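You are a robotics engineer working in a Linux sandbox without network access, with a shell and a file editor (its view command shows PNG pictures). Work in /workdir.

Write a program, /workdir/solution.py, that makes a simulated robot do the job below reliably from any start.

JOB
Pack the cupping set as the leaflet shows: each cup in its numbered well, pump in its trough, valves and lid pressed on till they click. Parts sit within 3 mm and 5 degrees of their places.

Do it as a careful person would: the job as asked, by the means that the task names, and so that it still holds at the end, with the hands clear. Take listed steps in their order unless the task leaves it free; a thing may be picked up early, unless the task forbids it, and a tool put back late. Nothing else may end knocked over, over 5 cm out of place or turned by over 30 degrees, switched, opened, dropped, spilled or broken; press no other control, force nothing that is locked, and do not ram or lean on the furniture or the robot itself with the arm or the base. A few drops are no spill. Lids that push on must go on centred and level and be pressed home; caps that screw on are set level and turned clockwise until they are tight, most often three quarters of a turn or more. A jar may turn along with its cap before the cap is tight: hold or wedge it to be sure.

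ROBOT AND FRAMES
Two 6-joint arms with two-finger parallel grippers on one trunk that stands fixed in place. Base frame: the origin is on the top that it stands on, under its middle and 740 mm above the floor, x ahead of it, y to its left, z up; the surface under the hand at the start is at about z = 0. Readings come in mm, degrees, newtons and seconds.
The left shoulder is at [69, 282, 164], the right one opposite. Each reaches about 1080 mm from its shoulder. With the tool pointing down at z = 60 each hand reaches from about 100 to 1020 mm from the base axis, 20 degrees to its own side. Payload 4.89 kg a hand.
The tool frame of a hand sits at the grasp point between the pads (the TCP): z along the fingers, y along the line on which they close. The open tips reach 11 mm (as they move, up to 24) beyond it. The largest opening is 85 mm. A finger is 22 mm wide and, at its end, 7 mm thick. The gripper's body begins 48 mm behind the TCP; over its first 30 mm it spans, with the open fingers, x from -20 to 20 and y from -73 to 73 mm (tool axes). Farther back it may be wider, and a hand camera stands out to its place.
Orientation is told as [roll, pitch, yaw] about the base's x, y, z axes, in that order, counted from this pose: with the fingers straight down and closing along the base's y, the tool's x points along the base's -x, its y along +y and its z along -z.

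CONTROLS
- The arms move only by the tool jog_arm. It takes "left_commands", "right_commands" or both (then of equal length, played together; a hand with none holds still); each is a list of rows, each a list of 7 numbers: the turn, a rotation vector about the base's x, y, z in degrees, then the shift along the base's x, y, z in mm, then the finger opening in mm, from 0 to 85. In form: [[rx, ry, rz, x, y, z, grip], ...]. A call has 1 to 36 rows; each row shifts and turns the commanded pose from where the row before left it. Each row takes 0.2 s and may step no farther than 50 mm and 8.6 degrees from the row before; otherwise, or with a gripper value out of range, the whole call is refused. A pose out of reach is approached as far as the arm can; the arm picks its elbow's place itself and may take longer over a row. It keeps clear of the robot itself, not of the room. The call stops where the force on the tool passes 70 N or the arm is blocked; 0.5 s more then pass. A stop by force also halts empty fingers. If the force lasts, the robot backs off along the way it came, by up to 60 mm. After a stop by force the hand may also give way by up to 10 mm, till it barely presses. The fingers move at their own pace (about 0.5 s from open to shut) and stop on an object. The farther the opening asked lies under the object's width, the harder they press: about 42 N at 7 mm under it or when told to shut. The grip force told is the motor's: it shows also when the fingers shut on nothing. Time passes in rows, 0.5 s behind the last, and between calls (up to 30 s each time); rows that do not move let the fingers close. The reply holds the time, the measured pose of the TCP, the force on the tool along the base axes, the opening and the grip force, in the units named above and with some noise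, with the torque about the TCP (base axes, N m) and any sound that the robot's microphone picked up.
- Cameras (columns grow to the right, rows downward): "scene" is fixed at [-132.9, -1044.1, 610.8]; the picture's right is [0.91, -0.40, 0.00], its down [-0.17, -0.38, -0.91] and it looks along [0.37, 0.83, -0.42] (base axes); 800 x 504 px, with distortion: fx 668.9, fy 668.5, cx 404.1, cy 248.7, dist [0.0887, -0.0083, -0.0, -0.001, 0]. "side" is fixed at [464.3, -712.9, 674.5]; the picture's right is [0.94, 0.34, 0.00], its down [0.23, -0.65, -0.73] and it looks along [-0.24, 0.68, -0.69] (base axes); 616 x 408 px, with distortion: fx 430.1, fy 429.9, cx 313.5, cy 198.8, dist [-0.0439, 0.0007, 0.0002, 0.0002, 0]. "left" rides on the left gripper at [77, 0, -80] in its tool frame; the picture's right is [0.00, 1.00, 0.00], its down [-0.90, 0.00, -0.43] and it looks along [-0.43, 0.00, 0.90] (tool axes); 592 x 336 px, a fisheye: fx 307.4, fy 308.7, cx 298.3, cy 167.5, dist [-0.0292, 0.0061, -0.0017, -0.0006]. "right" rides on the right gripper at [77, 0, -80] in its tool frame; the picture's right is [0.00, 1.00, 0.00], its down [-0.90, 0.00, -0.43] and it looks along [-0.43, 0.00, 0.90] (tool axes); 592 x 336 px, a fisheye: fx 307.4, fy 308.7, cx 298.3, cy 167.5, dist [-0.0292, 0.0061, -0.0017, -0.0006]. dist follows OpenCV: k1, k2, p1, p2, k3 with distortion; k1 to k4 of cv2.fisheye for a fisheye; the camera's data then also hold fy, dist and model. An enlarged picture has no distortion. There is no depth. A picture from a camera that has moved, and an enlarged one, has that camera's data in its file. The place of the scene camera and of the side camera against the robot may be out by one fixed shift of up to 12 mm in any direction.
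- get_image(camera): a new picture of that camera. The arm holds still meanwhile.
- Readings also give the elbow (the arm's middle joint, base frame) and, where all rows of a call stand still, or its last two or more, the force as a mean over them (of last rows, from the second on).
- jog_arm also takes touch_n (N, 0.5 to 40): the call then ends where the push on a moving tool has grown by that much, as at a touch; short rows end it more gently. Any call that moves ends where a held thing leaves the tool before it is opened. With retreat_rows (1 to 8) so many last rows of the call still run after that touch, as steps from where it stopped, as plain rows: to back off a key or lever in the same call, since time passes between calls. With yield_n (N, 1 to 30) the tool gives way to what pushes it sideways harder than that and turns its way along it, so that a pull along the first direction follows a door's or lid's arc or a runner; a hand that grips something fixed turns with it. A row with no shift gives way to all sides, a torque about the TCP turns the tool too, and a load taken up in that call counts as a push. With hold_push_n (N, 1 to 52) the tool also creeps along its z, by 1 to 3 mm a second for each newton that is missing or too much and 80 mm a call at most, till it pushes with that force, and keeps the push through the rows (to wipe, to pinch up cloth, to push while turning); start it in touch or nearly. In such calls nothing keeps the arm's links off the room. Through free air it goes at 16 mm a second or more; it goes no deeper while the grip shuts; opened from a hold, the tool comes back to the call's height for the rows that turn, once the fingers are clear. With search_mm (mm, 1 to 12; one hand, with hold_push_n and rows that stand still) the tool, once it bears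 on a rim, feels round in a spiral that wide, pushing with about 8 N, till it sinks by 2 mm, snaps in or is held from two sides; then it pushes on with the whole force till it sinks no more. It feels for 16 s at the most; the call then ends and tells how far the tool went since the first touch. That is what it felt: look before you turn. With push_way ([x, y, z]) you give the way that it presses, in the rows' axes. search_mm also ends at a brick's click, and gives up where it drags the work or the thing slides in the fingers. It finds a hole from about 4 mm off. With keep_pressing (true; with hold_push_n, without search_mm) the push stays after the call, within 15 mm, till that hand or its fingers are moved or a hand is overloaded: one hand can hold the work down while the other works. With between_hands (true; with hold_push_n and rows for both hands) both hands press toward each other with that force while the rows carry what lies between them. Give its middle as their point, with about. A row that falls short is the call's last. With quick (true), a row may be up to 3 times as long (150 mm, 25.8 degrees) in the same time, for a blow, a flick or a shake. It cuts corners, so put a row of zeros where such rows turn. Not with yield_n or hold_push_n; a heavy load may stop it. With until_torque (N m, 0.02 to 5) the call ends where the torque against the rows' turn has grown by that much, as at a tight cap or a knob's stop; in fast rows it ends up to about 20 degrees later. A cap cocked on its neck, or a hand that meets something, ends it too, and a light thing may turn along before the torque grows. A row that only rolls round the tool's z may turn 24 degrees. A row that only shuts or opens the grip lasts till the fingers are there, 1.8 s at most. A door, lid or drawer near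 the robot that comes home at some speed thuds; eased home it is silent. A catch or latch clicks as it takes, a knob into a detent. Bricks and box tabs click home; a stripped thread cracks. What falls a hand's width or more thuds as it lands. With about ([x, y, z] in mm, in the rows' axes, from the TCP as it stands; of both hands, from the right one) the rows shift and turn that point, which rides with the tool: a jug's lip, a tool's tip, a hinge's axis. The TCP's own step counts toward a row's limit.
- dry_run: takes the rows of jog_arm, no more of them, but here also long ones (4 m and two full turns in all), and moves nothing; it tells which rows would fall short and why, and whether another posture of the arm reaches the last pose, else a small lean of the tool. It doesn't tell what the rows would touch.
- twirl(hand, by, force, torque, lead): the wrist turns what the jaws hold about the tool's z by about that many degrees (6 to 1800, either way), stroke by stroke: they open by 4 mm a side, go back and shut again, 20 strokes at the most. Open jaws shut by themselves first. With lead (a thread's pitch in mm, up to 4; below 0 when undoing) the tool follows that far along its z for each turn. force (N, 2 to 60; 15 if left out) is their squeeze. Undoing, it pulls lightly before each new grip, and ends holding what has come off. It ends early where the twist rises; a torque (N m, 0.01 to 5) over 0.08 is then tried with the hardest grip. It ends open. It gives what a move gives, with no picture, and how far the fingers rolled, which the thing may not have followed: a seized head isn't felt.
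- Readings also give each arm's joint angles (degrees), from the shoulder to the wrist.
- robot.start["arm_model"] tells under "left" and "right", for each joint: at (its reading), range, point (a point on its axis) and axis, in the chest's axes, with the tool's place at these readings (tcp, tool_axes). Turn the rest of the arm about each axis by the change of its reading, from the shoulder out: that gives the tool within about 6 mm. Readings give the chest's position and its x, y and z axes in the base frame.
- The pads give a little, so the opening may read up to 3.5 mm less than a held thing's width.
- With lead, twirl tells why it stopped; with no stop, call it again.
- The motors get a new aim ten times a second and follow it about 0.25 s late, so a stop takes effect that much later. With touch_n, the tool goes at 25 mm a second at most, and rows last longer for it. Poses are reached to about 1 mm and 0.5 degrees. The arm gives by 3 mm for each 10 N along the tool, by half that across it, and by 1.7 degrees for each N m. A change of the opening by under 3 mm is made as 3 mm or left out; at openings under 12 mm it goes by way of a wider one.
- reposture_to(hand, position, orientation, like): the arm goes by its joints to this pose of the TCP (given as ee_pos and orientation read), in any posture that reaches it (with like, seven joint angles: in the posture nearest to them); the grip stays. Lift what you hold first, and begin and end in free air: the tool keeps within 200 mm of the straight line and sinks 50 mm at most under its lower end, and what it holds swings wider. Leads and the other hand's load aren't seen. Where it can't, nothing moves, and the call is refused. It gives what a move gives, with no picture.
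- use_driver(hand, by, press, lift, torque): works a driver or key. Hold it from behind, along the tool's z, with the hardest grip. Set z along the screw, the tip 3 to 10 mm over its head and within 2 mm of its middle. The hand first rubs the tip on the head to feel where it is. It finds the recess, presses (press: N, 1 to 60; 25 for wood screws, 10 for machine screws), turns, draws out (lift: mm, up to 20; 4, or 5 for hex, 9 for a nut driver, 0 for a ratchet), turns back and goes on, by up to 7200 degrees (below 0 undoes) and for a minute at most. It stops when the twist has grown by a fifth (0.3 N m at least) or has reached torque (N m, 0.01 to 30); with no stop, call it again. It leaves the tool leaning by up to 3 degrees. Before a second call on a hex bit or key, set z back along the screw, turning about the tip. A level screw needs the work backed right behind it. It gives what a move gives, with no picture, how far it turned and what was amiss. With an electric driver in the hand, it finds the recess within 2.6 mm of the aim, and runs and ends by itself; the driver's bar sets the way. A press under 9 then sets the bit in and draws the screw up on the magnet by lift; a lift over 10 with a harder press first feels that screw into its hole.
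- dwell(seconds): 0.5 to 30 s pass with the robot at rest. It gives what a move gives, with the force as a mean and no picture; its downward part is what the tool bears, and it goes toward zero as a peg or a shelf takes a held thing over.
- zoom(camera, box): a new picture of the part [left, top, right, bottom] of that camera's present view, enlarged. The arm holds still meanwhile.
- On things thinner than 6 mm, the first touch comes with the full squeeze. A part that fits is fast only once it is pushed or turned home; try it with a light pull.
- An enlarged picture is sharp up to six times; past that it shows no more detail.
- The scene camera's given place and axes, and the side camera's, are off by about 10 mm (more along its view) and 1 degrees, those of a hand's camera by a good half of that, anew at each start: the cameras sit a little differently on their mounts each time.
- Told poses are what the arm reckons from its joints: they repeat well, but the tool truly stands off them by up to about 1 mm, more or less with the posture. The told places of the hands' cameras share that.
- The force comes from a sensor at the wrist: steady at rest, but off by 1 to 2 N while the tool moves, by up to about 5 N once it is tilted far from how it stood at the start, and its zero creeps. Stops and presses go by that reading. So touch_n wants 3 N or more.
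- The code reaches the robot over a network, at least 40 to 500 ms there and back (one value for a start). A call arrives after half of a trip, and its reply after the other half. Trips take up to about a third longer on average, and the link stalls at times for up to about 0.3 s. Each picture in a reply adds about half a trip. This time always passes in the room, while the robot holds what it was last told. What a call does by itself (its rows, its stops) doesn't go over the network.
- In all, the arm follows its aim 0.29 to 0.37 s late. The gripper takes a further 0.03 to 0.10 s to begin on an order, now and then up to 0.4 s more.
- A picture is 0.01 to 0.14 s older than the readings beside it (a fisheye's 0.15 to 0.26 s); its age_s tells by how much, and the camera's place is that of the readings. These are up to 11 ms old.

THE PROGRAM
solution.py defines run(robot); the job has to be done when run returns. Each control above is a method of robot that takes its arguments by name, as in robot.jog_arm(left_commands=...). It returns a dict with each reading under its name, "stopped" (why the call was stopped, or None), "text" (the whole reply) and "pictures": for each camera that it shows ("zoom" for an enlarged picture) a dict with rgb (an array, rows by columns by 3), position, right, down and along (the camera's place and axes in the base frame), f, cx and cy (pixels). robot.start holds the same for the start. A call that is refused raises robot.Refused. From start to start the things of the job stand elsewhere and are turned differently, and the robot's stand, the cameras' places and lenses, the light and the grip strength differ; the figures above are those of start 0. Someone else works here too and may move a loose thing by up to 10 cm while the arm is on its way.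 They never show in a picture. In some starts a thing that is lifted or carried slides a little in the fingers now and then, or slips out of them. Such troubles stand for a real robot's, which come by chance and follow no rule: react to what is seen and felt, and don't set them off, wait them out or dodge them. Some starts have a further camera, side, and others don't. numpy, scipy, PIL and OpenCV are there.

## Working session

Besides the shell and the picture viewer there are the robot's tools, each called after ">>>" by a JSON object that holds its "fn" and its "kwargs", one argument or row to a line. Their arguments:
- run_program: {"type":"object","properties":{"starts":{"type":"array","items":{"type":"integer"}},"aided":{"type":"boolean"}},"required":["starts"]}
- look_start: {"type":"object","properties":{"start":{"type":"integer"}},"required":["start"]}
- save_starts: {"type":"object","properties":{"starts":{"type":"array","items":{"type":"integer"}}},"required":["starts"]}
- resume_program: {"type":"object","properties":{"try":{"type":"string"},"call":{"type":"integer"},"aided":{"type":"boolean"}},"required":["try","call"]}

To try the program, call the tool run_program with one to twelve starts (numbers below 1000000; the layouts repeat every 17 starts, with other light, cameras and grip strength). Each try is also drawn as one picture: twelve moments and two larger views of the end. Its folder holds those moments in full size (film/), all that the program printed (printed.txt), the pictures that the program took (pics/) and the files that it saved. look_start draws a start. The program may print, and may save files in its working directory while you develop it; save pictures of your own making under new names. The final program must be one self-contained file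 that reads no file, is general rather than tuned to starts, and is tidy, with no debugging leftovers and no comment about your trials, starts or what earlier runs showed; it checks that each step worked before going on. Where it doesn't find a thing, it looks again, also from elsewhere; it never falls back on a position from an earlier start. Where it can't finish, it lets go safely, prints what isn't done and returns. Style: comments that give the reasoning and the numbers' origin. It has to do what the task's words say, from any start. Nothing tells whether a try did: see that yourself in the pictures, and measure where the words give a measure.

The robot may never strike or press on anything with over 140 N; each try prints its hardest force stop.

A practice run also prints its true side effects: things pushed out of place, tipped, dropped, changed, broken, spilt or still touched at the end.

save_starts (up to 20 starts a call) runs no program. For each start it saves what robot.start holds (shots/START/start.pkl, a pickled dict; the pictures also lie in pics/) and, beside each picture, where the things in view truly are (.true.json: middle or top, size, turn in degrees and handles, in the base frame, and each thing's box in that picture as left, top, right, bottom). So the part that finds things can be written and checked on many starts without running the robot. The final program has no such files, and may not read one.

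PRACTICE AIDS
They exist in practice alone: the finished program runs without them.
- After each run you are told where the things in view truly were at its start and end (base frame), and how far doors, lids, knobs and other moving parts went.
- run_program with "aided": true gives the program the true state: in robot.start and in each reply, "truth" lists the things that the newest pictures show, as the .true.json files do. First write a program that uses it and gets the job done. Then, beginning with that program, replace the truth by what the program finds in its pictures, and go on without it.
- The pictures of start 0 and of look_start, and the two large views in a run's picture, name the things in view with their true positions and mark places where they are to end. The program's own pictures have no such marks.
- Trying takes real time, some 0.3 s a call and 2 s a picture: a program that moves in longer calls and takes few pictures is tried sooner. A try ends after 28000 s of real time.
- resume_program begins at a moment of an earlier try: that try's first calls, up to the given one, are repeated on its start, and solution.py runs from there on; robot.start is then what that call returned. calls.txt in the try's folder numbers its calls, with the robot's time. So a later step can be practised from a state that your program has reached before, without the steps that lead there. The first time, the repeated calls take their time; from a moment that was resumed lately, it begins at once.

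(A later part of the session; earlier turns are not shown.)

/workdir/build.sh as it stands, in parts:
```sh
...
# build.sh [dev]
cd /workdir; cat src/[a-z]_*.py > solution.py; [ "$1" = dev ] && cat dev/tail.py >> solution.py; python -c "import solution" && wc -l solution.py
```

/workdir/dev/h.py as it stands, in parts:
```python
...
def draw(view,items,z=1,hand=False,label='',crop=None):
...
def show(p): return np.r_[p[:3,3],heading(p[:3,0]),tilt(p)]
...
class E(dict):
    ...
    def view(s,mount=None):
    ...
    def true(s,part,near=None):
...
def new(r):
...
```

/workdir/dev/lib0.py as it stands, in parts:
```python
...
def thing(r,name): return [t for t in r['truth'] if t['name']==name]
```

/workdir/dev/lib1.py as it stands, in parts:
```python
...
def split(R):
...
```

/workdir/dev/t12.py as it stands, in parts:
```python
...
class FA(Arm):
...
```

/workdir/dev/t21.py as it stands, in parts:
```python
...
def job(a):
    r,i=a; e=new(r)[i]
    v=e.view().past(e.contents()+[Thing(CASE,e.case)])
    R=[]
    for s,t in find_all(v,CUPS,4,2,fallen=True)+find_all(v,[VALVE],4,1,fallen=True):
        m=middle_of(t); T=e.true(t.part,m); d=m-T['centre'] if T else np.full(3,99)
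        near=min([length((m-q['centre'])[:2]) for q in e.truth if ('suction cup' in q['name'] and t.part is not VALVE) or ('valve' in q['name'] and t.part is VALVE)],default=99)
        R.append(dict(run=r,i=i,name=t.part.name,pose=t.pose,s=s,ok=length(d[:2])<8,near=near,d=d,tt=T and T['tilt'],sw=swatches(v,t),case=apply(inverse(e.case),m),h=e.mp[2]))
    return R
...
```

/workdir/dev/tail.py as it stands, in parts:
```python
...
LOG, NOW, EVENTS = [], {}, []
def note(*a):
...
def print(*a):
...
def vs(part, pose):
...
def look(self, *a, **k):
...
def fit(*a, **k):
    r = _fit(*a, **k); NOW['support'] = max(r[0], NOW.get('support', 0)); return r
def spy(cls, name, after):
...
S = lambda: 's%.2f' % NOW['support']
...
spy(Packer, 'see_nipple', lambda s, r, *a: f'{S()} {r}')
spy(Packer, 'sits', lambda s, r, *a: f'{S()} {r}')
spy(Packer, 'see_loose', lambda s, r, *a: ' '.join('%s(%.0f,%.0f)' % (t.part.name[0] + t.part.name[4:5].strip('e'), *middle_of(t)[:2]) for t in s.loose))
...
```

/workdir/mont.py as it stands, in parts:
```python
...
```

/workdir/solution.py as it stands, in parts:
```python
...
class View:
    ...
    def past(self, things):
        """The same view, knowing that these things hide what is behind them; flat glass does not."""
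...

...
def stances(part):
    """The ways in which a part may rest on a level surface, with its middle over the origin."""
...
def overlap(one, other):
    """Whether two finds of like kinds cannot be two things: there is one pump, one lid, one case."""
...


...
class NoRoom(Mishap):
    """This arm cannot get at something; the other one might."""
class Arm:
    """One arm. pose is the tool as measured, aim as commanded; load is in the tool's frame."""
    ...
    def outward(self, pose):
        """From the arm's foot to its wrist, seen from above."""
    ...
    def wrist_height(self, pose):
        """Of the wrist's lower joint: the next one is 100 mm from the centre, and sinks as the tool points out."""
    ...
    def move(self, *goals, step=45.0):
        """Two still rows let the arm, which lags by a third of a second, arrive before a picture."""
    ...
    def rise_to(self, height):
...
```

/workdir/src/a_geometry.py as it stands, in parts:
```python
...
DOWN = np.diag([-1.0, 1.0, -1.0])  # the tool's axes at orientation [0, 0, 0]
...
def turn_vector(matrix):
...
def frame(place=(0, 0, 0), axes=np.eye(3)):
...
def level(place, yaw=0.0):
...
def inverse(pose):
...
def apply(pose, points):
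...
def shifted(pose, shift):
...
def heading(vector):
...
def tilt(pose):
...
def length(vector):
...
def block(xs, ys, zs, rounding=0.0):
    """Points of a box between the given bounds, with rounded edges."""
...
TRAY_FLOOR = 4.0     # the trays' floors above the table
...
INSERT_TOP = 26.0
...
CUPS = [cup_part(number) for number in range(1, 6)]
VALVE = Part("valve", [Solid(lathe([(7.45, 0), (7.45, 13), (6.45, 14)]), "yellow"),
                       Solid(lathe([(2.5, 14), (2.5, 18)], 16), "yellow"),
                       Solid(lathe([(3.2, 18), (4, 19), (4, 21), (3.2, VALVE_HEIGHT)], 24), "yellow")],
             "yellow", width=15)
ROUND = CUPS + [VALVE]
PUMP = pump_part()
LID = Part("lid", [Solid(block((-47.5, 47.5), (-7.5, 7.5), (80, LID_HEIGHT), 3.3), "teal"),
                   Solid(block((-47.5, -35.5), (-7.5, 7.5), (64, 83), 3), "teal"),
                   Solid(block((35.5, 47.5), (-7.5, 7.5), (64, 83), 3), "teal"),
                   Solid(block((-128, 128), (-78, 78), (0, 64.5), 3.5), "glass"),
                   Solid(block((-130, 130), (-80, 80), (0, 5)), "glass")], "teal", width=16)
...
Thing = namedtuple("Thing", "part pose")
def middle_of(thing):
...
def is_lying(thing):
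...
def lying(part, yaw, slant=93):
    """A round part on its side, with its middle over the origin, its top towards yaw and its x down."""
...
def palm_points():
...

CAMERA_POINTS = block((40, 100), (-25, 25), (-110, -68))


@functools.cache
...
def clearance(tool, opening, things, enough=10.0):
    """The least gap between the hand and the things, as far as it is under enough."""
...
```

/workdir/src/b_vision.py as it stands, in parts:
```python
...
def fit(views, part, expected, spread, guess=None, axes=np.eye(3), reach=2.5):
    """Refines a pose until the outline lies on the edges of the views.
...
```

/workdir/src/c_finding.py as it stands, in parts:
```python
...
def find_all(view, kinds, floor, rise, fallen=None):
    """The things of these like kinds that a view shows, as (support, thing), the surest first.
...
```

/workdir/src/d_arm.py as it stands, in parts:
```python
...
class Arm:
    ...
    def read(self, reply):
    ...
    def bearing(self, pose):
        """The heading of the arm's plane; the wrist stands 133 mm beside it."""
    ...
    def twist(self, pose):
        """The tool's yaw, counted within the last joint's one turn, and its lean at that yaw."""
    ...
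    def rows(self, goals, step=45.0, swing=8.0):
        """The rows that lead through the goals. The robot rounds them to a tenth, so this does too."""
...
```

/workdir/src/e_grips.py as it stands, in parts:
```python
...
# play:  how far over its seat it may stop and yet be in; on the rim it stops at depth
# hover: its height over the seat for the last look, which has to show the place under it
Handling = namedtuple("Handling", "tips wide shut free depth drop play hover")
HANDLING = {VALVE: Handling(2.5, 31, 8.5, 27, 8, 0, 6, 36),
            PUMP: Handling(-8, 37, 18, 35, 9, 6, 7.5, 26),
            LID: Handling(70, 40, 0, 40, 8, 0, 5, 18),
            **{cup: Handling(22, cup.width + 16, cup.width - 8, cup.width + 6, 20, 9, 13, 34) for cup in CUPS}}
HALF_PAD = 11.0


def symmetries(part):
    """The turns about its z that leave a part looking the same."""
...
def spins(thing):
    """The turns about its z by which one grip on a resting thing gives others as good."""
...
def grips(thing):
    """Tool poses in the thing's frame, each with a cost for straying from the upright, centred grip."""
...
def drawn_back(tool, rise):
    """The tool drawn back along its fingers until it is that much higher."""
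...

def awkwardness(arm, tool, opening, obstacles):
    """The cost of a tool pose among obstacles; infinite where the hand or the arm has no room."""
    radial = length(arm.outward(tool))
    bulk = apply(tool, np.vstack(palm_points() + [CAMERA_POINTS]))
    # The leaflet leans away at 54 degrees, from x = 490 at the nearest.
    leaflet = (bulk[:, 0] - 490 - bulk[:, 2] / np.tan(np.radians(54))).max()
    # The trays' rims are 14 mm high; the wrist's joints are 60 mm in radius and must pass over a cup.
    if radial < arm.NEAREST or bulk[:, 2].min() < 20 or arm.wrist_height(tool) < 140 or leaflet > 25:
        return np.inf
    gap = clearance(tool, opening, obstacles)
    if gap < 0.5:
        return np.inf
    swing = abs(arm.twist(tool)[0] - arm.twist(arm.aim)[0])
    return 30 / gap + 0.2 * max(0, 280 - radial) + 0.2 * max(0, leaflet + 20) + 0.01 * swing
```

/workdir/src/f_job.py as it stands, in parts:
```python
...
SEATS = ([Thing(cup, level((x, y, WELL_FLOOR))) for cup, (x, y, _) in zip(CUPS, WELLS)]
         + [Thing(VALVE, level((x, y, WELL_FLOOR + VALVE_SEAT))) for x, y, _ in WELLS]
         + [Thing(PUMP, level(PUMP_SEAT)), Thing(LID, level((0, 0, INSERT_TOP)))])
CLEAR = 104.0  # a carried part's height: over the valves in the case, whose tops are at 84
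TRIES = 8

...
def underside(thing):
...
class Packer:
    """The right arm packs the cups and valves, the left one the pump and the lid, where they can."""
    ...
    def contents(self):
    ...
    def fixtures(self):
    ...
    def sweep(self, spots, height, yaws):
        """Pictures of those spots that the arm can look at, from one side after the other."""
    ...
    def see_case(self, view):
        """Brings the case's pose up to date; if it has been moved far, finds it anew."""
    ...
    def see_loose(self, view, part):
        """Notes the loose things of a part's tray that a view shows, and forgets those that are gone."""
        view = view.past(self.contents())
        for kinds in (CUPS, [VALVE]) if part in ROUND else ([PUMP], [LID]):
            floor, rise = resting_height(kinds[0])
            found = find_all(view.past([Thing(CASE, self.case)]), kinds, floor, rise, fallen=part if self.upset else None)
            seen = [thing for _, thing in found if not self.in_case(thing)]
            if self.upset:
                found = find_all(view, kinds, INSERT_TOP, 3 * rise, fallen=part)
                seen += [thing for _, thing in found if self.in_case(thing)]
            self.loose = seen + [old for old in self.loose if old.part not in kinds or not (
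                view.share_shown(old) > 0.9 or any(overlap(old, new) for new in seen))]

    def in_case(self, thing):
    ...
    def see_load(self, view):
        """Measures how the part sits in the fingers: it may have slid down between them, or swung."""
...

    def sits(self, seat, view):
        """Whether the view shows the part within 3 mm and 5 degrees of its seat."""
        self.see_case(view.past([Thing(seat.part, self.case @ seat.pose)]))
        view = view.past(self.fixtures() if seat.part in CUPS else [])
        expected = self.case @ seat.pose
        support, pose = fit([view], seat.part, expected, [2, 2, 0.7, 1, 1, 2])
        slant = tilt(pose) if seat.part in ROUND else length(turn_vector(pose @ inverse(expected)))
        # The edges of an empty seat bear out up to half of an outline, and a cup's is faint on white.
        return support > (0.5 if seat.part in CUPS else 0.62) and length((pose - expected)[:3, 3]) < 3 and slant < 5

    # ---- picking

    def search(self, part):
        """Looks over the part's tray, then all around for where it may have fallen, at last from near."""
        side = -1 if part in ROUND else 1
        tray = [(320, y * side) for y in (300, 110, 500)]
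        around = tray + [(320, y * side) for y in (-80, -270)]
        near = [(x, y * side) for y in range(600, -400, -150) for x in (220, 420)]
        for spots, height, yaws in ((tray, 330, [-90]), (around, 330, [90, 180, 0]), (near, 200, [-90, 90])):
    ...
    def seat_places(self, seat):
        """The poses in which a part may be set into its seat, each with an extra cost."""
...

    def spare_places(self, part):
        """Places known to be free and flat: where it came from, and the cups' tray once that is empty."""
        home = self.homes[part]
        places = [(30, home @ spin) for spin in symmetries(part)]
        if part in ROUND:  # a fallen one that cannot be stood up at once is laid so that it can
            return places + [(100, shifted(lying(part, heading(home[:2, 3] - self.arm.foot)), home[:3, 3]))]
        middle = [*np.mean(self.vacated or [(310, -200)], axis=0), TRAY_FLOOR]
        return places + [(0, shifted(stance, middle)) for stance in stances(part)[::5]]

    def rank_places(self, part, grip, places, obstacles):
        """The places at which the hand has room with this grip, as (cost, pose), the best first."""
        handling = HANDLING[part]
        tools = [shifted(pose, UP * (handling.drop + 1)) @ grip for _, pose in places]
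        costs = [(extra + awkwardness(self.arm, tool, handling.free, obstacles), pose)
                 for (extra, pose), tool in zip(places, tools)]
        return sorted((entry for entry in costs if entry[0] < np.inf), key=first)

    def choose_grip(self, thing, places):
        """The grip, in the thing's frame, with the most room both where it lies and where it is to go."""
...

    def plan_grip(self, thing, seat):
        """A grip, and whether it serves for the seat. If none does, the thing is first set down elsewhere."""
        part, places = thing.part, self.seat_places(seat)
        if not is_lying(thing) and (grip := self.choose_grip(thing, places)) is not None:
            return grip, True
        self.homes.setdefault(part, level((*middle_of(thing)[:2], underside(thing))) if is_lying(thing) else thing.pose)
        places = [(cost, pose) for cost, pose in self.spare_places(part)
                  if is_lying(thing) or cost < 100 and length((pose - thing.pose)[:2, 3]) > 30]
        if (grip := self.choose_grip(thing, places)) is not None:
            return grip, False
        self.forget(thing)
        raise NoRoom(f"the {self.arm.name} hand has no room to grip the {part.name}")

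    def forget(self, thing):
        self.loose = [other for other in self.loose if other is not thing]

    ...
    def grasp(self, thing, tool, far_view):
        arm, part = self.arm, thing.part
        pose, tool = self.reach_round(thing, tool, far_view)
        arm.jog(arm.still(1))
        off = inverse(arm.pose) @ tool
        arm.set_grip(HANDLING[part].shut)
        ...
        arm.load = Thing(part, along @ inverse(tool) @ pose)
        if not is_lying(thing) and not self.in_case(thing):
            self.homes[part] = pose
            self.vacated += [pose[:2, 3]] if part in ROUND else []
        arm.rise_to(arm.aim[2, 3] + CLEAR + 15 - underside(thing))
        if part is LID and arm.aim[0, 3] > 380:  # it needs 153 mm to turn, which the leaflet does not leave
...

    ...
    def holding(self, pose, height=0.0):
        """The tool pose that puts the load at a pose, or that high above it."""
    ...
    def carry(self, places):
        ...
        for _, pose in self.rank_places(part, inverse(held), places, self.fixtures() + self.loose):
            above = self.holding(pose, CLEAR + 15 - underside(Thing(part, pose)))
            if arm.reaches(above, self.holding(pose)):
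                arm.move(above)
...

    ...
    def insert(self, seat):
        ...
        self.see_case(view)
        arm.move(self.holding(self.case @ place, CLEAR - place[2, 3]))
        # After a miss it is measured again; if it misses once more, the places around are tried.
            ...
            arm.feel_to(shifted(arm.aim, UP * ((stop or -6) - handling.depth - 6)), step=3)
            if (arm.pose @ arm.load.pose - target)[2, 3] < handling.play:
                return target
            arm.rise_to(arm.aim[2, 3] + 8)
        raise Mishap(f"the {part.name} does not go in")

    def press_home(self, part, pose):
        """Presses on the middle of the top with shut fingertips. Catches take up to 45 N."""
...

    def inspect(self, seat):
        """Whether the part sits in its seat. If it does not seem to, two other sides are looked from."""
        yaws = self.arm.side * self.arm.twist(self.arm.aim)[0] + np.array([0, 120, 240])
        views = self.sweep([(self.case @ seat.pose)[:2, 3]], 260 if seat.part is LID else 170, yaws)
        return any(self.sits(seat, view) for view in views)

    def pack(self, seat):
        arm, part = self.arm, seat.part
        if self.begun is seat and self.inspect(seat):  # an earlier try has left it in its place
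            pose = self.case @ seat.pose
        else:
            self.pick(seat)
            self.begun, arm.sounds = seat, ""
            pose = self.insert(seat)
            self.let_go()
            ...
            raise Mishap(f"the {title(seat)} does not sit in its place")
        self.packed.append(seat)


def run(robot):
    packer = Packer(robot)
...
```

```bash
cd /workdir; grep -A22 "grasp pump" runs/027_start32/events.txt | cut -c1-220; echo; grep -B3 "grasp pump" runs/027_start32/events.txt | cut -c1-220;  echo ---35; grep -v dry runs/027_start35/events.txt | grep -B4 -A22 "grasp pump" | cut -c1-220 | head -50; grep -c dry runs/027_start35/events.txt
```

```text
 610.9    grasp pump open 27.7 held [ 1.1 -0.  15.6]
 615.5 pic 70 #405 pack/insert [384.7  -5.3 148.9 165.9   0.4]
 615.5    see_load s0.79 [ 1.1  0.1 16.3] pitch 0.5 err [-0.4  0.3 -0.4] yaw 165.8/166 tilt 0.9/0 moved [0.4 0.3 0.3]
 615.5    see_case s0.73 [345.4 -36.4   0.  165.3   0. ] err [ 0.4 -0.4  0. ] yaw 165.3/166 tilt 0.0/0
 621.0 pic 71 #409 insert/aim_at [384.6  -5.6  73.  165.3   0.2]
 621.0    see_load s0.78 [ 1.1  0.1 16.3] pitch 0.6 err [-0.3 -0.1 -1.3] yaw 165.3/166 tilt 0.0/1 moved [ 0.3 -0.  -0.6]
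 621.0    see_case s0.59 [345.7 -35.4   0.  165.3   0. ] err [0.7 0.6 0. ] yaw 165.3/166 tilt 0.0/0
 630.8    settle [0.3 0.1 0.7] [ 0.2  0.1 -0. ]
 639.0 pic 72 #420 sweep/overlook [398.3  -8.6 169.6 165.3   0.1]
 639.0    see_case s0.82 [344.9 -35.7   0.  165.6   0. ] err [-0.1  0.3  0. ] yaw 165.6/166 tilt 0.0/0
 639.0    sits s0.82 True
 642.3 pic 73 #424 pack/pick [ 467.8  286.8  217.4 -161.8    1.2]
 642.3    see_loose l(469,290)
 649.6 pic 74 #427 grasp/reach_round [ 468.8  289.6  146.5 -161.3    0.4]
 653.9    reach_round s0.00 err [ 1.3 -0.5  0.6] yaw 18.5/-161 tilt 0.3/1 tool [ 468.5  289.6  107.6 -161.5    0.3]
 660.3    grasp lid open 15.5 held [ 0.5  0.  94.5]
 663.3 pic 75 #437 pack/insert [344.3 -36.  212.8 165.6   0.4]
 663.3    see_load s0.70 [-0.1  0.1 94.5] pitch 0.5 err [ 1.1 -0.3  0.8] yaw -14.6/166 tilt 1.5/1 moved [-1.3  0.2  0.8]
 663.3    see_case s0.89 [345.5 -35.9   0.  165.7   0. ] err [ 0.5  0.1 -0. ] yaw 165.7/166 tilt 0.0/0
 669.1 pic 76 #441 insert/aim_at [344.7 -35.7 138.2 166.1   0.2]
 669.1    see_load s0.80 [ 0.6  0.1 94.3] pitch -0.1 err [1.4 0.1 1.4] yaw -14.1/166 tilt 1.1/0 moved [-1.2  0.5  1.2]
 669.1    see_case s0.92 [345.1 -36.    0.  165.7   0. ] err [0.1 0.  0. ] yaw 165.7/166 tilt 0.0/0
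 674.0    settle [-0.3  0.2 -0.1] [ 0.1 -0.  -0. ]

 595.7    see_loose p(267,235) l(467,290)
 602.4 pic 69 #397 grasp/reach_round [266.6 234.2  69.6 -89.7   0.2]
 606.2    reach_round s0.00 err [-0.1 -0.6 -0.4] yaw -89.5/-89 tilt 0.4/0 tool [266.9 234.5  33.5 -89.5   0.4]
 610.9    grasp pump open 27.7 held [ 1.1 -0.  15.6]
---35
 618.0    see_loose p(183,371) l(421,399)
 625.5 pic 69 #444 grasp/reach_round [197.6 331.4  60.4 -96.5  36.1]
 629.5    feel_to touch z 13.5
 629.5    reach_round s0.00 err [-0.8  0.  -0.9] yaw -87.1/-87 tilt 0.2/0 tool [190.  348.6  34.1 -96.6  35.7]
 634.3    grasp pump open 27.2 held [ 7.   0.  33.3]
 637.3 pic 70 #452 pack/insert [235.1  72.9 156.6 -40.1  35.9]
 637.3 >>> Setback: the pump has shifted too far in the fingers.
 649.6    feel_to touch z 19.9
 659.2 pic 71 #464 sweep/overlook [200.5  87.  169.7 -34.2   0.2]
 659.2    see_case s0.97 [258.1  98.1   0.  -30.4   0. ] err [0.1 0.1 0. ] yaw -30.4/-30 tilt 0.0/0
 659.2    sits s0.97 False
 664.1 pic 72 #467 sweep/overlook [210.3  67.5 169.8  85.5   0.1]
 664.1    see_case s0.96 [258.2  98.1   0.  -30.3   0. ] err [0.2 0.1 0. ] yaw -30.3/-30 tilt 0.0/0
 664.1    sits s0.96 False
 672.0 pic 73 #470 sweep/overlook [ 222.9   85.2  169.7 -154.2    0. ]
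 672.0    see_case s0.99 [258.1  97.9   0.  -30.3   0. ] err [ 0.1 -0.1  0. ] yaw -30.3/-30 tilt 0.0/0
 672.0    sits s0.99 False
 682.1 pic 74 #474 pack/pick [ 289.  -217.6  144.   150.1    0.1]
 682.1    see_loose p(293,-222) l(421,399)
 689.9 pic 75 #477 grasp/reach_round [ 287.1 -218.8   70.2  149.1    0.2]
 693.9    reach_round s0.00 err [ 0.1 -0.   0. ] yaw -30.9/-31 tilt 0.1/1 tool [ 287.  -218.4   33.9  149.1    0.1]
 698.6    grasp pump open 27.6 held [ 6.7  0.  16.1]
 701.4 pic 76 #485 pack/insert [204.9  82.5 149.1 149.6   0.5]
 701.4    see_load s0.78 [ 6.4 -0.1 17.4] pitch 0.2 err [-0.4  0.3  0.7] yaw -30.5/-30 tilt 0.7/1 moved [ 0.2 -0.   2. ]
 701.4    see_case s0.88 [258.4  98.1   0.  -30.4   0. ] err [ 0.4  0.1 -0. ] yaw -30.4/-30 tilt 0.0/0
 707.0 pic 77 #489 insert/aim_at [205.5  82.7  74.5 149.6   0.5]
 707.0    see_load s0.92 [ 6.4 -0.1 17.4] pitch 0.1 err [-0.8  0.5  0.2] yaw -30.5/-30 tilt 0.0/1 moved [ 0.7 -0.1  1.4]
 707.0    see_case s0.91 [257.9  98.    0.  -30.4   0. ] err [-0.1 -0.   0. ] yaw -30.4/-30 tilt 0.0/0
 709.6    settle [-0.2  0.2  0.1] [-0.1  0.1  0.1]
 718.1 pic 78 #497 sweep/overlook [222.1  72.6 169.9 149.7   0.1]
 718.1    see_case s0.93 [258.4  98.    0.  -30.4   0. ] err [ 0.4 -0.   0. ] yaw -30.4/-30 tilt 0.0/0
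 718.1    sits s0.93 True
 723.3 pic 79 #501 pack/pick [419.3 398.8 220.  -91.1   0.8]
 723.3    see_loose l(421,399)
 730.9 pic 80 #504 grasp/reach_round [420.4 398.7 148.8 -91.1   0.8]
 735.2    reach_round s0.00 err [0.1 1.  0.3] yaw 89.1/-91 tilt 0.3/0 tool [420.8 398.8 109.3 -90.9   0.3]
 741.8    grasp lid open 16.0 held [ 0. -0. 95.]
 744.7 pic 81 #514 pack/insert [258.2  97.6 214.2 -30.3   0.3]
 744.7    see_load s0.77 [-0.4 -0.1 95. ] pitch 0.5 err [-1.1  0.6  0.7] yaw 149.6/-30 tilt 0.0/1 moved [-1.4 -0.1  0.7]
 744.7    see_case s0.90 [257.9  98.3   0.  -30.3   0. ] err [-0.1  0.3  0. ] yaw -30.3/-30 tilt 0.0/0
 750.6 pic 82 #518 insert/aim_at [258.3  98.3 139.  -30.3   0.3]
 750.6    see_load s0.75 [ 0.2 -0.3 94.7] pitch -0.0 err [-1.2  1.4  0.8] yaw 149.6/-30 tilt 1.3/0 moved [-1.6 -0.7  0.4]
 750.6    see_case s0.91 [258.2  98.2   0.  -30.3   0. ] err [0.2 0.2 0. ] yaw -30.3/-30 tilt 0.0/0
 753.2    settle [ 0.1  0.1 -0.2] [ 0.2 -0.1  0.1]
47
```

```bash
cd /workdir; awk '$1>185 && $1<235' runs/027_start31/events.txt | cut -c1-200; echo ...; awk '$1>300 && $1<520' runs/027_start31/events.txt | cut -c1-200 | awk '{k=$2 $3 $4 $5 $6; if (k!=p) print; p=k}' | head -50
```

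```text
 186.2    settle [ 0.3 -0.2  0.1] [ 0.  -0.  -0.2]
 189.3    feel_to touch z 7.3
 197.5 pic 23 #105 sweep/overlook [225.4 -85.8 169.5 155.6   0.1]
 197.5    see_case s0.88 [248.  -58.    0.   95.7   0. ] err [1. 0. 0.] yaw 95.7/96 tilt 0.0/0
 197.5    sits s0.88 True
 203.5 pic 24 #109 pack/pick [ 355.8 -417.6  159.1  149.1    0.1]
 203.5    see_loose v(257,-378) v(260,-424) v(263,-470) v(254,-332) v(252,-286) c3(356,-418) c4(442,-367) c5(354,-317)
 207.2 >>> Setback: the right arm fell short.
 211.8 pic 25 #114 sweep/overlook [ 370.1 -349.5  329.5  134.9    0.1]
 211.8    see_loose v(257,-378) v(254,-332) v(251,-286) v(260,-424) v(263,-470) c3(355,-417) c4(441,-367) c3(221,-167)
 229.4 pic 26 #118 pack/pick [ 354.9 -416.8  158.4  135.4    0.3]
 229.4    see_loose v(257,-378) v(263,-470) v(254,-332) v(251,-286) v(260,-424) c4(442,-367) c3(356,-418) c3(221,-167)
...
 300.7    reach_round s0.00 err [ 0.6 -0.8  2.3] yaw 2.6/-86 tilt 0.3/0 tool [ 442.6 -366.9   51.2  137.6    0.3]
 306.3    grasp cup 4 open 39.1 held [-0.5 -0.  44.9]
 310.5 pic 33 #156 pack/insert [202.   36.7 164.3  95.6   0.1]
 310.5    see_load s0.66 [-0.4 -0.  44.9] pitch 0.5 err [-0.  -1.2  2.4] yaw -39.3/-128 tilt 0.5/1 moved [-0.8 -0.2  2.4]
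 310.5    see_case s0.96 [247.1 -57.8   0.   95.7   0. ] err [0.1 0.2 0. ] yaw 95.7/96 tilt 0.0/0
 317.8 pic 34 #160 insert/aim_at [201.6  36.7  85.3  95.6   0.4]
 317.8    see_load s0.74 [-0.6 -0.  45.4] pitch 0.4 err [ 0.7 -1.   1.9] yaw -39.3/-128 tilt 0.9/1 moved [-1.   0.4  2.4]
 317.8    see_case s0.89 [247.6 -58.    0.   95.7   0. ] err [0.6 0.  0. ] yaw 95.7/96 tilt 0.0/0
 329.0    settle [ 0.1  0.2 -0.1] [ 0.2  0.3 -0. ]
 332.0    feel_to touch z 8.2
 340.0 pic 35 #171 sweep/overlook [203.3  23.9 170.   95.7   0.3]
 340.0    see_case s0.99 [247.4 -57.9   0.   95.7   0. ] err [0.4 0.1 0. ] yaw 95.7/96 tilt 0.0/0
 340.0    sits s0.99 True
 346.0 pic 36 #175 pack/pick [ 354.1 -316.5  160.1   88.6    0.1]
 346.0    see_loose v(257,-378) v(254,-332) v(260,-424) v(251,-286) c5(354,-317) v(263,-470) c3(221,-167)
 357.9 pic 37 #178 grasp/reach_round [ 354.1 -317.5  107.2   89.6    0.3]
 363.6    reach_round s0.00 err [ 0.5 -1.6  2.3] yaw -0.2/-86 tilt 0.1/0 tool [ 353.5 -317.6   51.9   89.8    0.1]
 369.2    grasp cup 5 open 32.7 held [ 0.3  0.  45.9]
 373.0 pic 38 #186 pack/insert [273.4  43.9 164.6  95.4   0.3]
 373.0    see_load s0.73 [ 0.6 -0.1 45.6] pitch 0.8 err [ 0.5 -1.   3. ] yaw 5.5/-81 tilt 0.6/0 moved [-0.3  0.3  2.7]
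 373.0    see_case s0.88 [247.3 -57.6   0.   95.7   0. ] err [0.3 0.4 0. ] yaw 95.7/96 tilt 0.0/0
 380.3 pic 39 #190 insert/aim_at [273.7  45.6  85.5  95.4   0.7]
 380.3    see_load s0.69 [ 0.4 -0.1 45.6] pitch 1.1 err [ 0.8 -1.6  2.9] yaw 5.5/-81 tilt 0.0/1 moved [-0.9  0.6  2.6]
 380.3    see_case s0.88 [247.6 -57.9   0.   95.7   0. ] err [0.6 0.1 0. ] yaw 95.7/96 tilt 0.0/0
 383.6    settle [0.  0.1 0.4] [0.4 0.1 0.1]
 386.6    feel_to touch z 8.5
 394.7 pic 40 #198 sweep/overlook [274.8  31.2 169.5  95.8   0.5]
 394.7    see_case s0.85 [247.5 -57.8   0.   95.7   0. ] err [0.5 0.2 0. ] yaw 95.7/96 tilt 0.0/0
 394.7    sits s0.86 True
 394.7 >>> Setback: the right hand has no room to grip the valve.
 406.7    park right [ 429.9 -215.1  949.7] [24.2, -11.5, 0.0, 58.1, 136.6, 114.1, 0.3]
 418.9 pic 41 #208 pack/pick [ 254.  -331.8  140.6    0.1    0.1]
 418.9    see_loose v(250,-286) v(252,-332) v(258,-424) v(261,-470) v(255,-378) c3(221,-167)
 427.3 pic 42 #211 grasp/reach_round [ 252.4 -332.2   64.     0.1    0.1]
 433.9    feel_to touch z 3.5
 436.0    reach_round s0.00 err [-1.1  0.   0.2] yaw -0.1/94 tilt 0.2/0 tool [ 253.  -332.    31.2   -0.1    0.2]
 442.2    grasp valve open 14.8 held [ 0.6  0.  26.8]
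 452.2    feel_to touch z 4.4
 465.3 pic 43 #230 pack/pick [ 250.5 -286.4  141.1   -0.8    0.1]
 465.3    see_loose v(256,-378) v(258,-424) v(254,-332) v(250,-286) v(261,-470) c3(221,-167)
 473.8 pic 44 #233 grasp/reach_round [ 250.5 -286.2   64.4   -0.8    0.1]
 480.3    feel_to touch z 3.5
 482.4    reach_round s0.00 err [-0.8 -0.1  0. ] yaw -0.6/94 tilt 0.2/0 tool [ 250.3 -286.2   31.1   -0.6    0.2]
 488.0    grasp valve open 14.8 held [ 0.3  0.  27. ]
 497.9    feel_to touch z 4.3
 505.6 >>> Setback: the left hand has no room to grip the valve.
 516.9    park left [429.8 214.9 950.5] [24.3, -11.3, 0.0, 57.7, 136.1, 114.1, 0.0]
```

```bash
cd /workdir; sed -n '106,114p' runs/027_start31/calls.txt | cut -c1-700; python - <<'E'
import pickle
s=pickle.load(open('/workdir/shots/0/start.pkl','rb'))
for j in s['arm_model']['right']['joints'] if isinstance(s['arm_model']['right'],dict) and 'joints' in s['arm_model']['right'] else s['arm_model']['right']: print(j)
E
```

```text
106 199.8 s dry_run
107 200.2 s dry_run
108 203.5 s jog_arm
109 203.9 s zoom
110 207.2 s jog_arm
111 209.2 s jog_arm
112 209.7 s dry_run
113 211.8 s jog_arm
114 212.2 s zoom
at
range
point
axis
slides
tcp
tool_axes
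```

```bash
cd /workdir; cat > dev/t26.py <<'E'
exec(open('/workdir/dev/h.py').read())
L=new('027_start32'); ims=[]
for i in (71,72,76):
    e=L[i]; T=e.true(PUMP); print(i,T['centre'],T['tilt'],T['yaw'],T['foot_top_z'],apply(inverse(e.case),T['centre']))
    v=e.view(); ims.append(cv2.resize(draw(v,[Thing(PUMP,e.case@SEATS[10].pose)] if i==72 else []),(640,640)))
cv2.imwrite('/workdir/view/a.png',np.hstack(ims))
e=L[72]; v=e.view()
for sp in ([2,2,.7,1,1,2],[2,2,3,2,3,2]):
    s,p=fit([v],PUMP,e.case@SEATS[10].pose,sp); q=inverse(e.case)@p; print(s,q[:3,3],turn_vector(q))
E
python dev/t26.py; sed -n '409,420p' runs/027_start32/calls.txt | cut -c1-330
```

```text
71 [386.0, -6.0, 58.0] 1 166.0 [43.0, 72.0] [-31.58 -39.76  58.  ]
72 [387.0, -4.0, 35.0] 4 165.0 [16.0, 54.0] [-31.97 -40.86  35.  ]
76 [387.0, -4.0, 35.0] 4 165.0 [16.0, 54.0] [-32.35 -41.21  35.  ]
0.75 [-31.07 -40.39  31.07] [ 0.05  1.25 -0.23]
0.7894736842105263 [-31.6  -40.44  32.53] [-0.3   2.27 -0.21]
409 621.1 s zoom
410 623.6 s jog_arm
411 626.0 s jog_arm
412 628.4 s jog_arm
413 630.8 s jog_arm
414 632.4 s jog_arm
415 634.1 s jog_arm
416 635.7 s jog_arm
417 637.5 s jog_arm
418 637.7 s dry_run
419 639.0 s jog_arm
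420 639.1 s zoom
```

View /workdir/view/a.png

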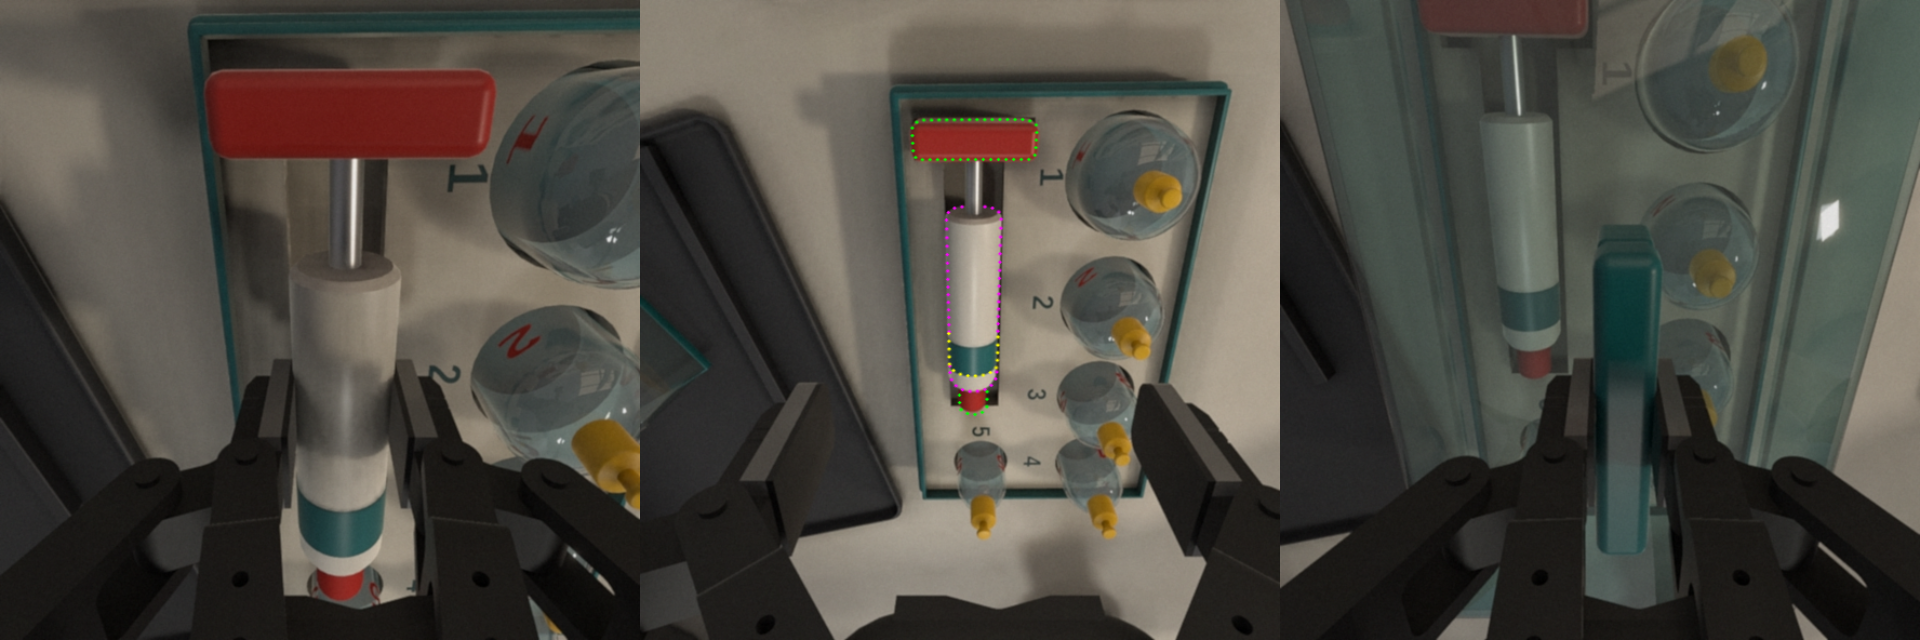

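```bash
cd /workdir; python - <<'E'
import pickle
s=pickle.load(open('/workdir/shots/0/start.pkl','rb'))
m=s['arm_model']['right']; print(m['at'],m['range'])
E
ls runs/027_start31 | head; cat > dev/t27.py <<'E'
exec(open('/workdir/dev/t12.py').read().split("if __name__")[0])
L=new('027_start31'); e=L[24]; v=e.view(); arm=FA('right'); arm.aim=v.tool; arm.grip=62.
print(arm.twist(v.tool),arm.bearing(v.tool))
for s,t in find_all(v,CUPS,4,2):
    if t.part is CUPS[2]:
        print(show(t.pose)); g=grips(t)[0][1]
        tool=min([t.pose@sp@g for sp in spins(t)],key=lambda tool: length(turn_vector(tool @ inverse(arm.aim))))
        print(show(tool@frame(axes=DOWN)),arm.twist(tool)); r=arm.rows([drawn_back(tool,56)],15); print(len(r),r[:2])
E
python dev/t27.py
```

```text
[18.99, 10.6, 0.0, 89.16, 99.77, 90.03, 19.02] [[-170.0, 170.0], [-95.0, 112.0], [0.0, 0.0], [2.0, 164.0], [-66.0, 273.0], [-170.0, 170.0], [-175.0, 175.0]]
calls.txt
events.txt
film
film.png
log.pkl
pics
printed.txt
solution.py
(np.float64(149.10656408742065), array([-0.04, -0.12, -0.  ])) -26.29975283239518
[ 356.15 -417.64    6.56    2.75    0.06]
[ 356.12 -417.6    50.68  152.75    0.06] (np.float64(152.74913138684818), array([ 0.03,  0.05, -0.  ]))
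4 [[-0.0, -0.0, 0.9, 0.1, 0.0, -13.1, 62.0], [-0.1, -0.1, 0.9, 0.0, 0.0, -13.1, 62.0]]
```

```bash
cd /workdir; python - <<'E'
def rep(a,b):
    global s
    assert s.count(a)==1,(s.count(a),a); s=s.replace(a,b)
s=open('src/e_grips.py').read()
a=s.index('def awkwardness')
s=s[:a]+'''def awkwardness(arm, tool, opening, obstacles):
    """The cost of a tool pose among obstacles; infinite where the hand or the arm has no room."""
    radial, yaw = length(arm.outward(tool)), arm.twist(tool)[0]
    wound = abs(yaw - arm.bearing(tool))  # the last joint ends at 175, and corrections need some of that
    bulk = apply(tool, HAND_BULK)
    # The leaflet leans away at 54 degrees, from x = 490 at the nearest.
    leaflet = (bulk[:, 0] - 490 - bulk[:, 2] / np.tan(np.radians(54))).max()
    # The trays' rims are 14 mm high; the wrist's joints are 60 mm in radius and must pass over a cup.
    if radial < arm.NEAREST or wound > 165 or leaflet > 25 or bulk[:, 2].min() < 20 or arm.wrist_height(tool) < 140:
        return np.inf
    gap = clearance(tool, opening, obstacles)
    if gap < 0.5:
        return np.inf
    strain = max(0, 280 - radial) + max(0, wound - 145) + max(0, leaflet + 20)
    return 30 / gap + 0.2 * strain + 0.01 * abs(yaw - arm.twist(arm.aim)[0])
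'''
rep('''# hover: its height over the seat for the last look, which has to show the place under it
Handling = namedtuple("Handling", "tips wide shut free depth drop play hover")
HANDLING = {VALVE: Handling(2.5, 31, 8.5, 27, 8, 0, 6, 36),
            PUMP: Handling(-8, 37, 18, 35, 9, 6, 7.5, 26),
            LID: Handling(70, 40, 0, 40, 8, 0, 5, 18),
            **{cup: Handling(22, cup.width + 16, cup.width - 8, cup.width + 6, 20, 9, 13, 34) for cup in CUPS}}
''','''# hover: its height over the seat for the last look, which has to show the place under it
# lift:  its height over the table on the way; the packed valves reach 84, and the pump may swing down
Handling = namedtuple("Handling", "tips wide shut free depth drop play hover lift")
HANDLING = {VALVE: Handling(2.5, 31, 8.5, 27, 8, 0, 6, 36, 120),
            PUMP: Handling(-8, 37, 18, 35, 9, 6, 7.5, 26, 195),
            LID: Handling(70, 40, 0, 40, 8, 0, 5, 18, 120),
            **{cup: Handling(22, cup.width + 16, cup.width - 8, cup.width + 6, 20, 9, 13, 34, 120) for cup in CUPS}}
''')
open('src/e_grips.py','w').write(s)

s=open('src/a_geometry.py').read()
rep('''CAMERA_POINTS = block((40, 100), (-25, 25), (-110, -68))
''','''CAMERA_POINTS = block((40, 100), (-25, 25), (-110, -68))
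HAND_BULK = np.vstack(palm_points() + [CAMERA_POINTS])
''')
open('src/a_geometry.py','w').write(s)

s=open('src/f_job.py').read()
rep('''CLEAR = 104.0  # a carried part's height: over the valves in the case, whose tops are at 84
''','')
rep("arm.rise_to(arm.aim[2, 3] + CLEAR + 15 - underside(thing))","arm.rise_to(arm.aim[2, 3] + HANDLING[part].lift - underside(thing))")
rep("self.holding(pose, CLEAR + 15 - underside(Thing(part, pose)))","self.holding(pose, HANDLING[part].lift - underside(Thing(part, pose)))")
rep("arm.move(self.holding(self.case @ place, CLEAR - place[2, 3]))","arm.move(self.holding(self.case @ place, 104 - place[2, 3]))  # fast only while it is above all else")
rep('''            if self.upset:
                found = find_all(view, kinds, INSERT_TOP, 3 * rise, fallen=True)
'''.replace("fallen=True","fallen=part")+'''                seen += [thing for _, thing in found if self.in_case(thing)]
''','''            if self.upset and part in kinds:  # it may have fallen onto the case
                cups = [packed for packed in self.contents() if packed.part in CUPS and part in ROUND]
                seen += [thing for _, thing in find_all(view, [part], INSERT_TOP, 3 * rise, fallen=part)
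                         if self.in_case(thing) and not any(overlap(thing, cup) for cup in cups)]
''')
a=s.index('    def spare_places'); b=s.index('    def rank_places')
s=s[:a]+'''    def spare_places(self, part):
        """Places known to be free and flat: where it came from, or for the pump the emptied tray."""
        if part is PUMP:
            middle = [*np.mean(self.vacated, axis=0), TRAY_FLOOR]
            return [(0, shifted(stance, middle)) for stance in stances(part)[::5]]
        home = self.homes[part]
        places = [(0, home @ spin) for spin in symmetries(part)]
        if part in ROUND:  # a fallen one that cannot be stood up at once is laid so that it can
            places.append((100, shifted(lying(part, heading(home[:2, 3] - self.arm.foot)), home[:3, 3])))
        return places

'''+s[b:]
a=s.index('    def plan_grip'); b=s.index('    def forget')
s=s[:a]+'''    def plan_grip(self, thing, seat):
        """A grip, and whether it serves for the seat. If not, it serves to set the thing down better."""
        part, spot = thing.part, middle_of(thing)[:2]
        if is_lying(thing):
            self.homes.setdefault(part, level((*spot, underside(thing))))
        elif (grip := self.choose_grip(thing, self.seat_places(seat))) is not None:
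            return grip, True
        if is_lying(thing) or (part is PUMP and length(spot - np.mean(self.vacated, axis=0)) > 30):
            if (grip := self.choose_grip(thing, self.spare_places(part))) is not None:
                return grip, False
        self.forget(thing)
        raise NoRoom(f"the {self.arm.name} hand has no room to grip the {part.name}")

'''+s[b:]
rep('''        if not is_lying(thing) and not self.in_case(thing):
            self.homes[part] = pose
''','''        if part not in self.homes or not (is_lying(thing) or self.in_case(thing)):
            self.homes[part] = pose
''')
rep('''            if (arm.pose @ arm.load.pose - target)[2, 3] < handling.play:
                return target
''','''            if (arm.pose @ arm.load.pose - target)[2, 3] < handling.play and not (part is PUMP and self.swung()):
                return target
''')
rep('''    def press_home''','''    def swung(self):
        """If the pump's handle catches on the rim, the pump turns in the fingers and no touch is felt."""
        before = self.arm.load.pose
        self.see_load(self.arm.look())
        return length(turn_vector(self.arm.load.pose @ inverse(before))) > 1.5

    def press_home''')
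a=s.index('    def sits'); b=s.index('    # ---- picking')
s=s[:a]+'''    def sits(self, seat, views):
        """Whether the views show the part within 3 mm and 5 degrees of its seat."""
        self.see_case(views[-1].past([Thing(seat.part, self.case @ seat.pose)]))
        views = [view.past(self.fixtures() if seat.part in CUPS else []) for view in views]
        expected = self.case @ seat.pose
        spread = [2, 2, 4, 2, 3, 2] if len(views) > 1 else [2, 2, 0.7, 1, 1, 2]
        support, pose = fit(views, seat.part, expected, spread, axes=expected[:3, :3])
        slant = tilt(pose) if seat.part in ROUND else length(turn_vector(pose @ inverse(expected)))
        if seat.part is PUMP and tilt(pose) > 2.5:  # with its handle on the rim, it leans by 4 degrees
            return False
        # The edges of an empty seat bear out up to half of an outline, and a cup's is faint on white.
        return support > (0.5 if seat.part in CUPS else 0.62) and length((pose - expected)[:3, 3]) < 3 and slant < 5

'''+s[b:]
a=s.index('    def inspect'); b=s.index('    def pack(')
s=s[:a]+'''    def inspect(self, seat):
        """Whether the part sits in its seat, looking from up to three sides.

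        A touch or a click has told the height of the other parts; the pump's takes two views.
        """
        needed, views = 2 if seat.part is PUMP else 1, []
        yaws = self.arm.side * self.arm.twist(self.arm.aim)[0] + np.array([0, 180, 90])
        for view in self.sweep([(self.case @ seat.pose)[:2, 3]], 260 if seat.part is LID else 170, yaws):
            views.append(view)
            if len(views) >= needed and self.sits(seat, views[-needed:]):
                return True
        return False

'''+s[b:]
rep('''        self.packed.append(seat)
''','''        self.packed.append(seat)
        self.loose = [thing for thing in self.loose if thing.part is not part or part is VALVE]
        self.upset = False
''')
open('src/f_job.py','w').write(s)
s=open('dev/tail.py').read()
rep("spy(Packer, 'sits', lambda s, r, *a: f'{S()} {r}')","spy(Packer, 'sits', lambda s, r, seat, v: f'{r} s{NOW[\"last\"][0]:.2f} {(NOW[\"last\"][1] - s.case @ seat.pose)[:3, 3]} {vs(seat.part, NOW[\"last\"][1])}')")
rep("NOW['support'] = max(r[0], NOW.get('support', 0)); return r","NOW['support'] = max(r[0], NOW.get('support', 0)); NOW['last'] = r; return r")
open('dev/tail.py','w').write(s)
E
python - <<'E'
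exec(open('/workdir/dev/h.py').read())
e=new('027_start35')[70]; print(e.true(PUMP))
E
./build.sh dev; cat >> solution.py <<'E'
del SEATS[:10]
_pa = Packer.pack_all
def pack_all(self):
    self.vacated = [np.array([t['centre'][:2] for t in self.left.robot.start['truth'] if t['name'] == 'cupping case'][0]) * 0 + (330, 200)]
    _pa(self)
_settle = Arm.settle
def settle(self, goal, point, leeway):
    if self.load.part is PUMP and not NOW.get('missed'):
        NOW['missed'] = 1
        P = NOW['packer']; goal = shifted(goal, P.case[:3, :3] @ [[2.6, 0, 0], [-2.6, 0, 0]][int(P.case[1, 3]) % 2]); note('MISS injected')
    return _settle(self, goal, point, leeway)
Arm.settle = settle
E
```

```text
{'name': 'hand suction pump', 'centre': [215.0, 74.0, 118.0], 'size': [164.0, 56.0, 28.0], 'yaw': -22.0, 'tilt': 42, 'foot_top_z': [51.0, 184.0]}
1569 solution.py
```

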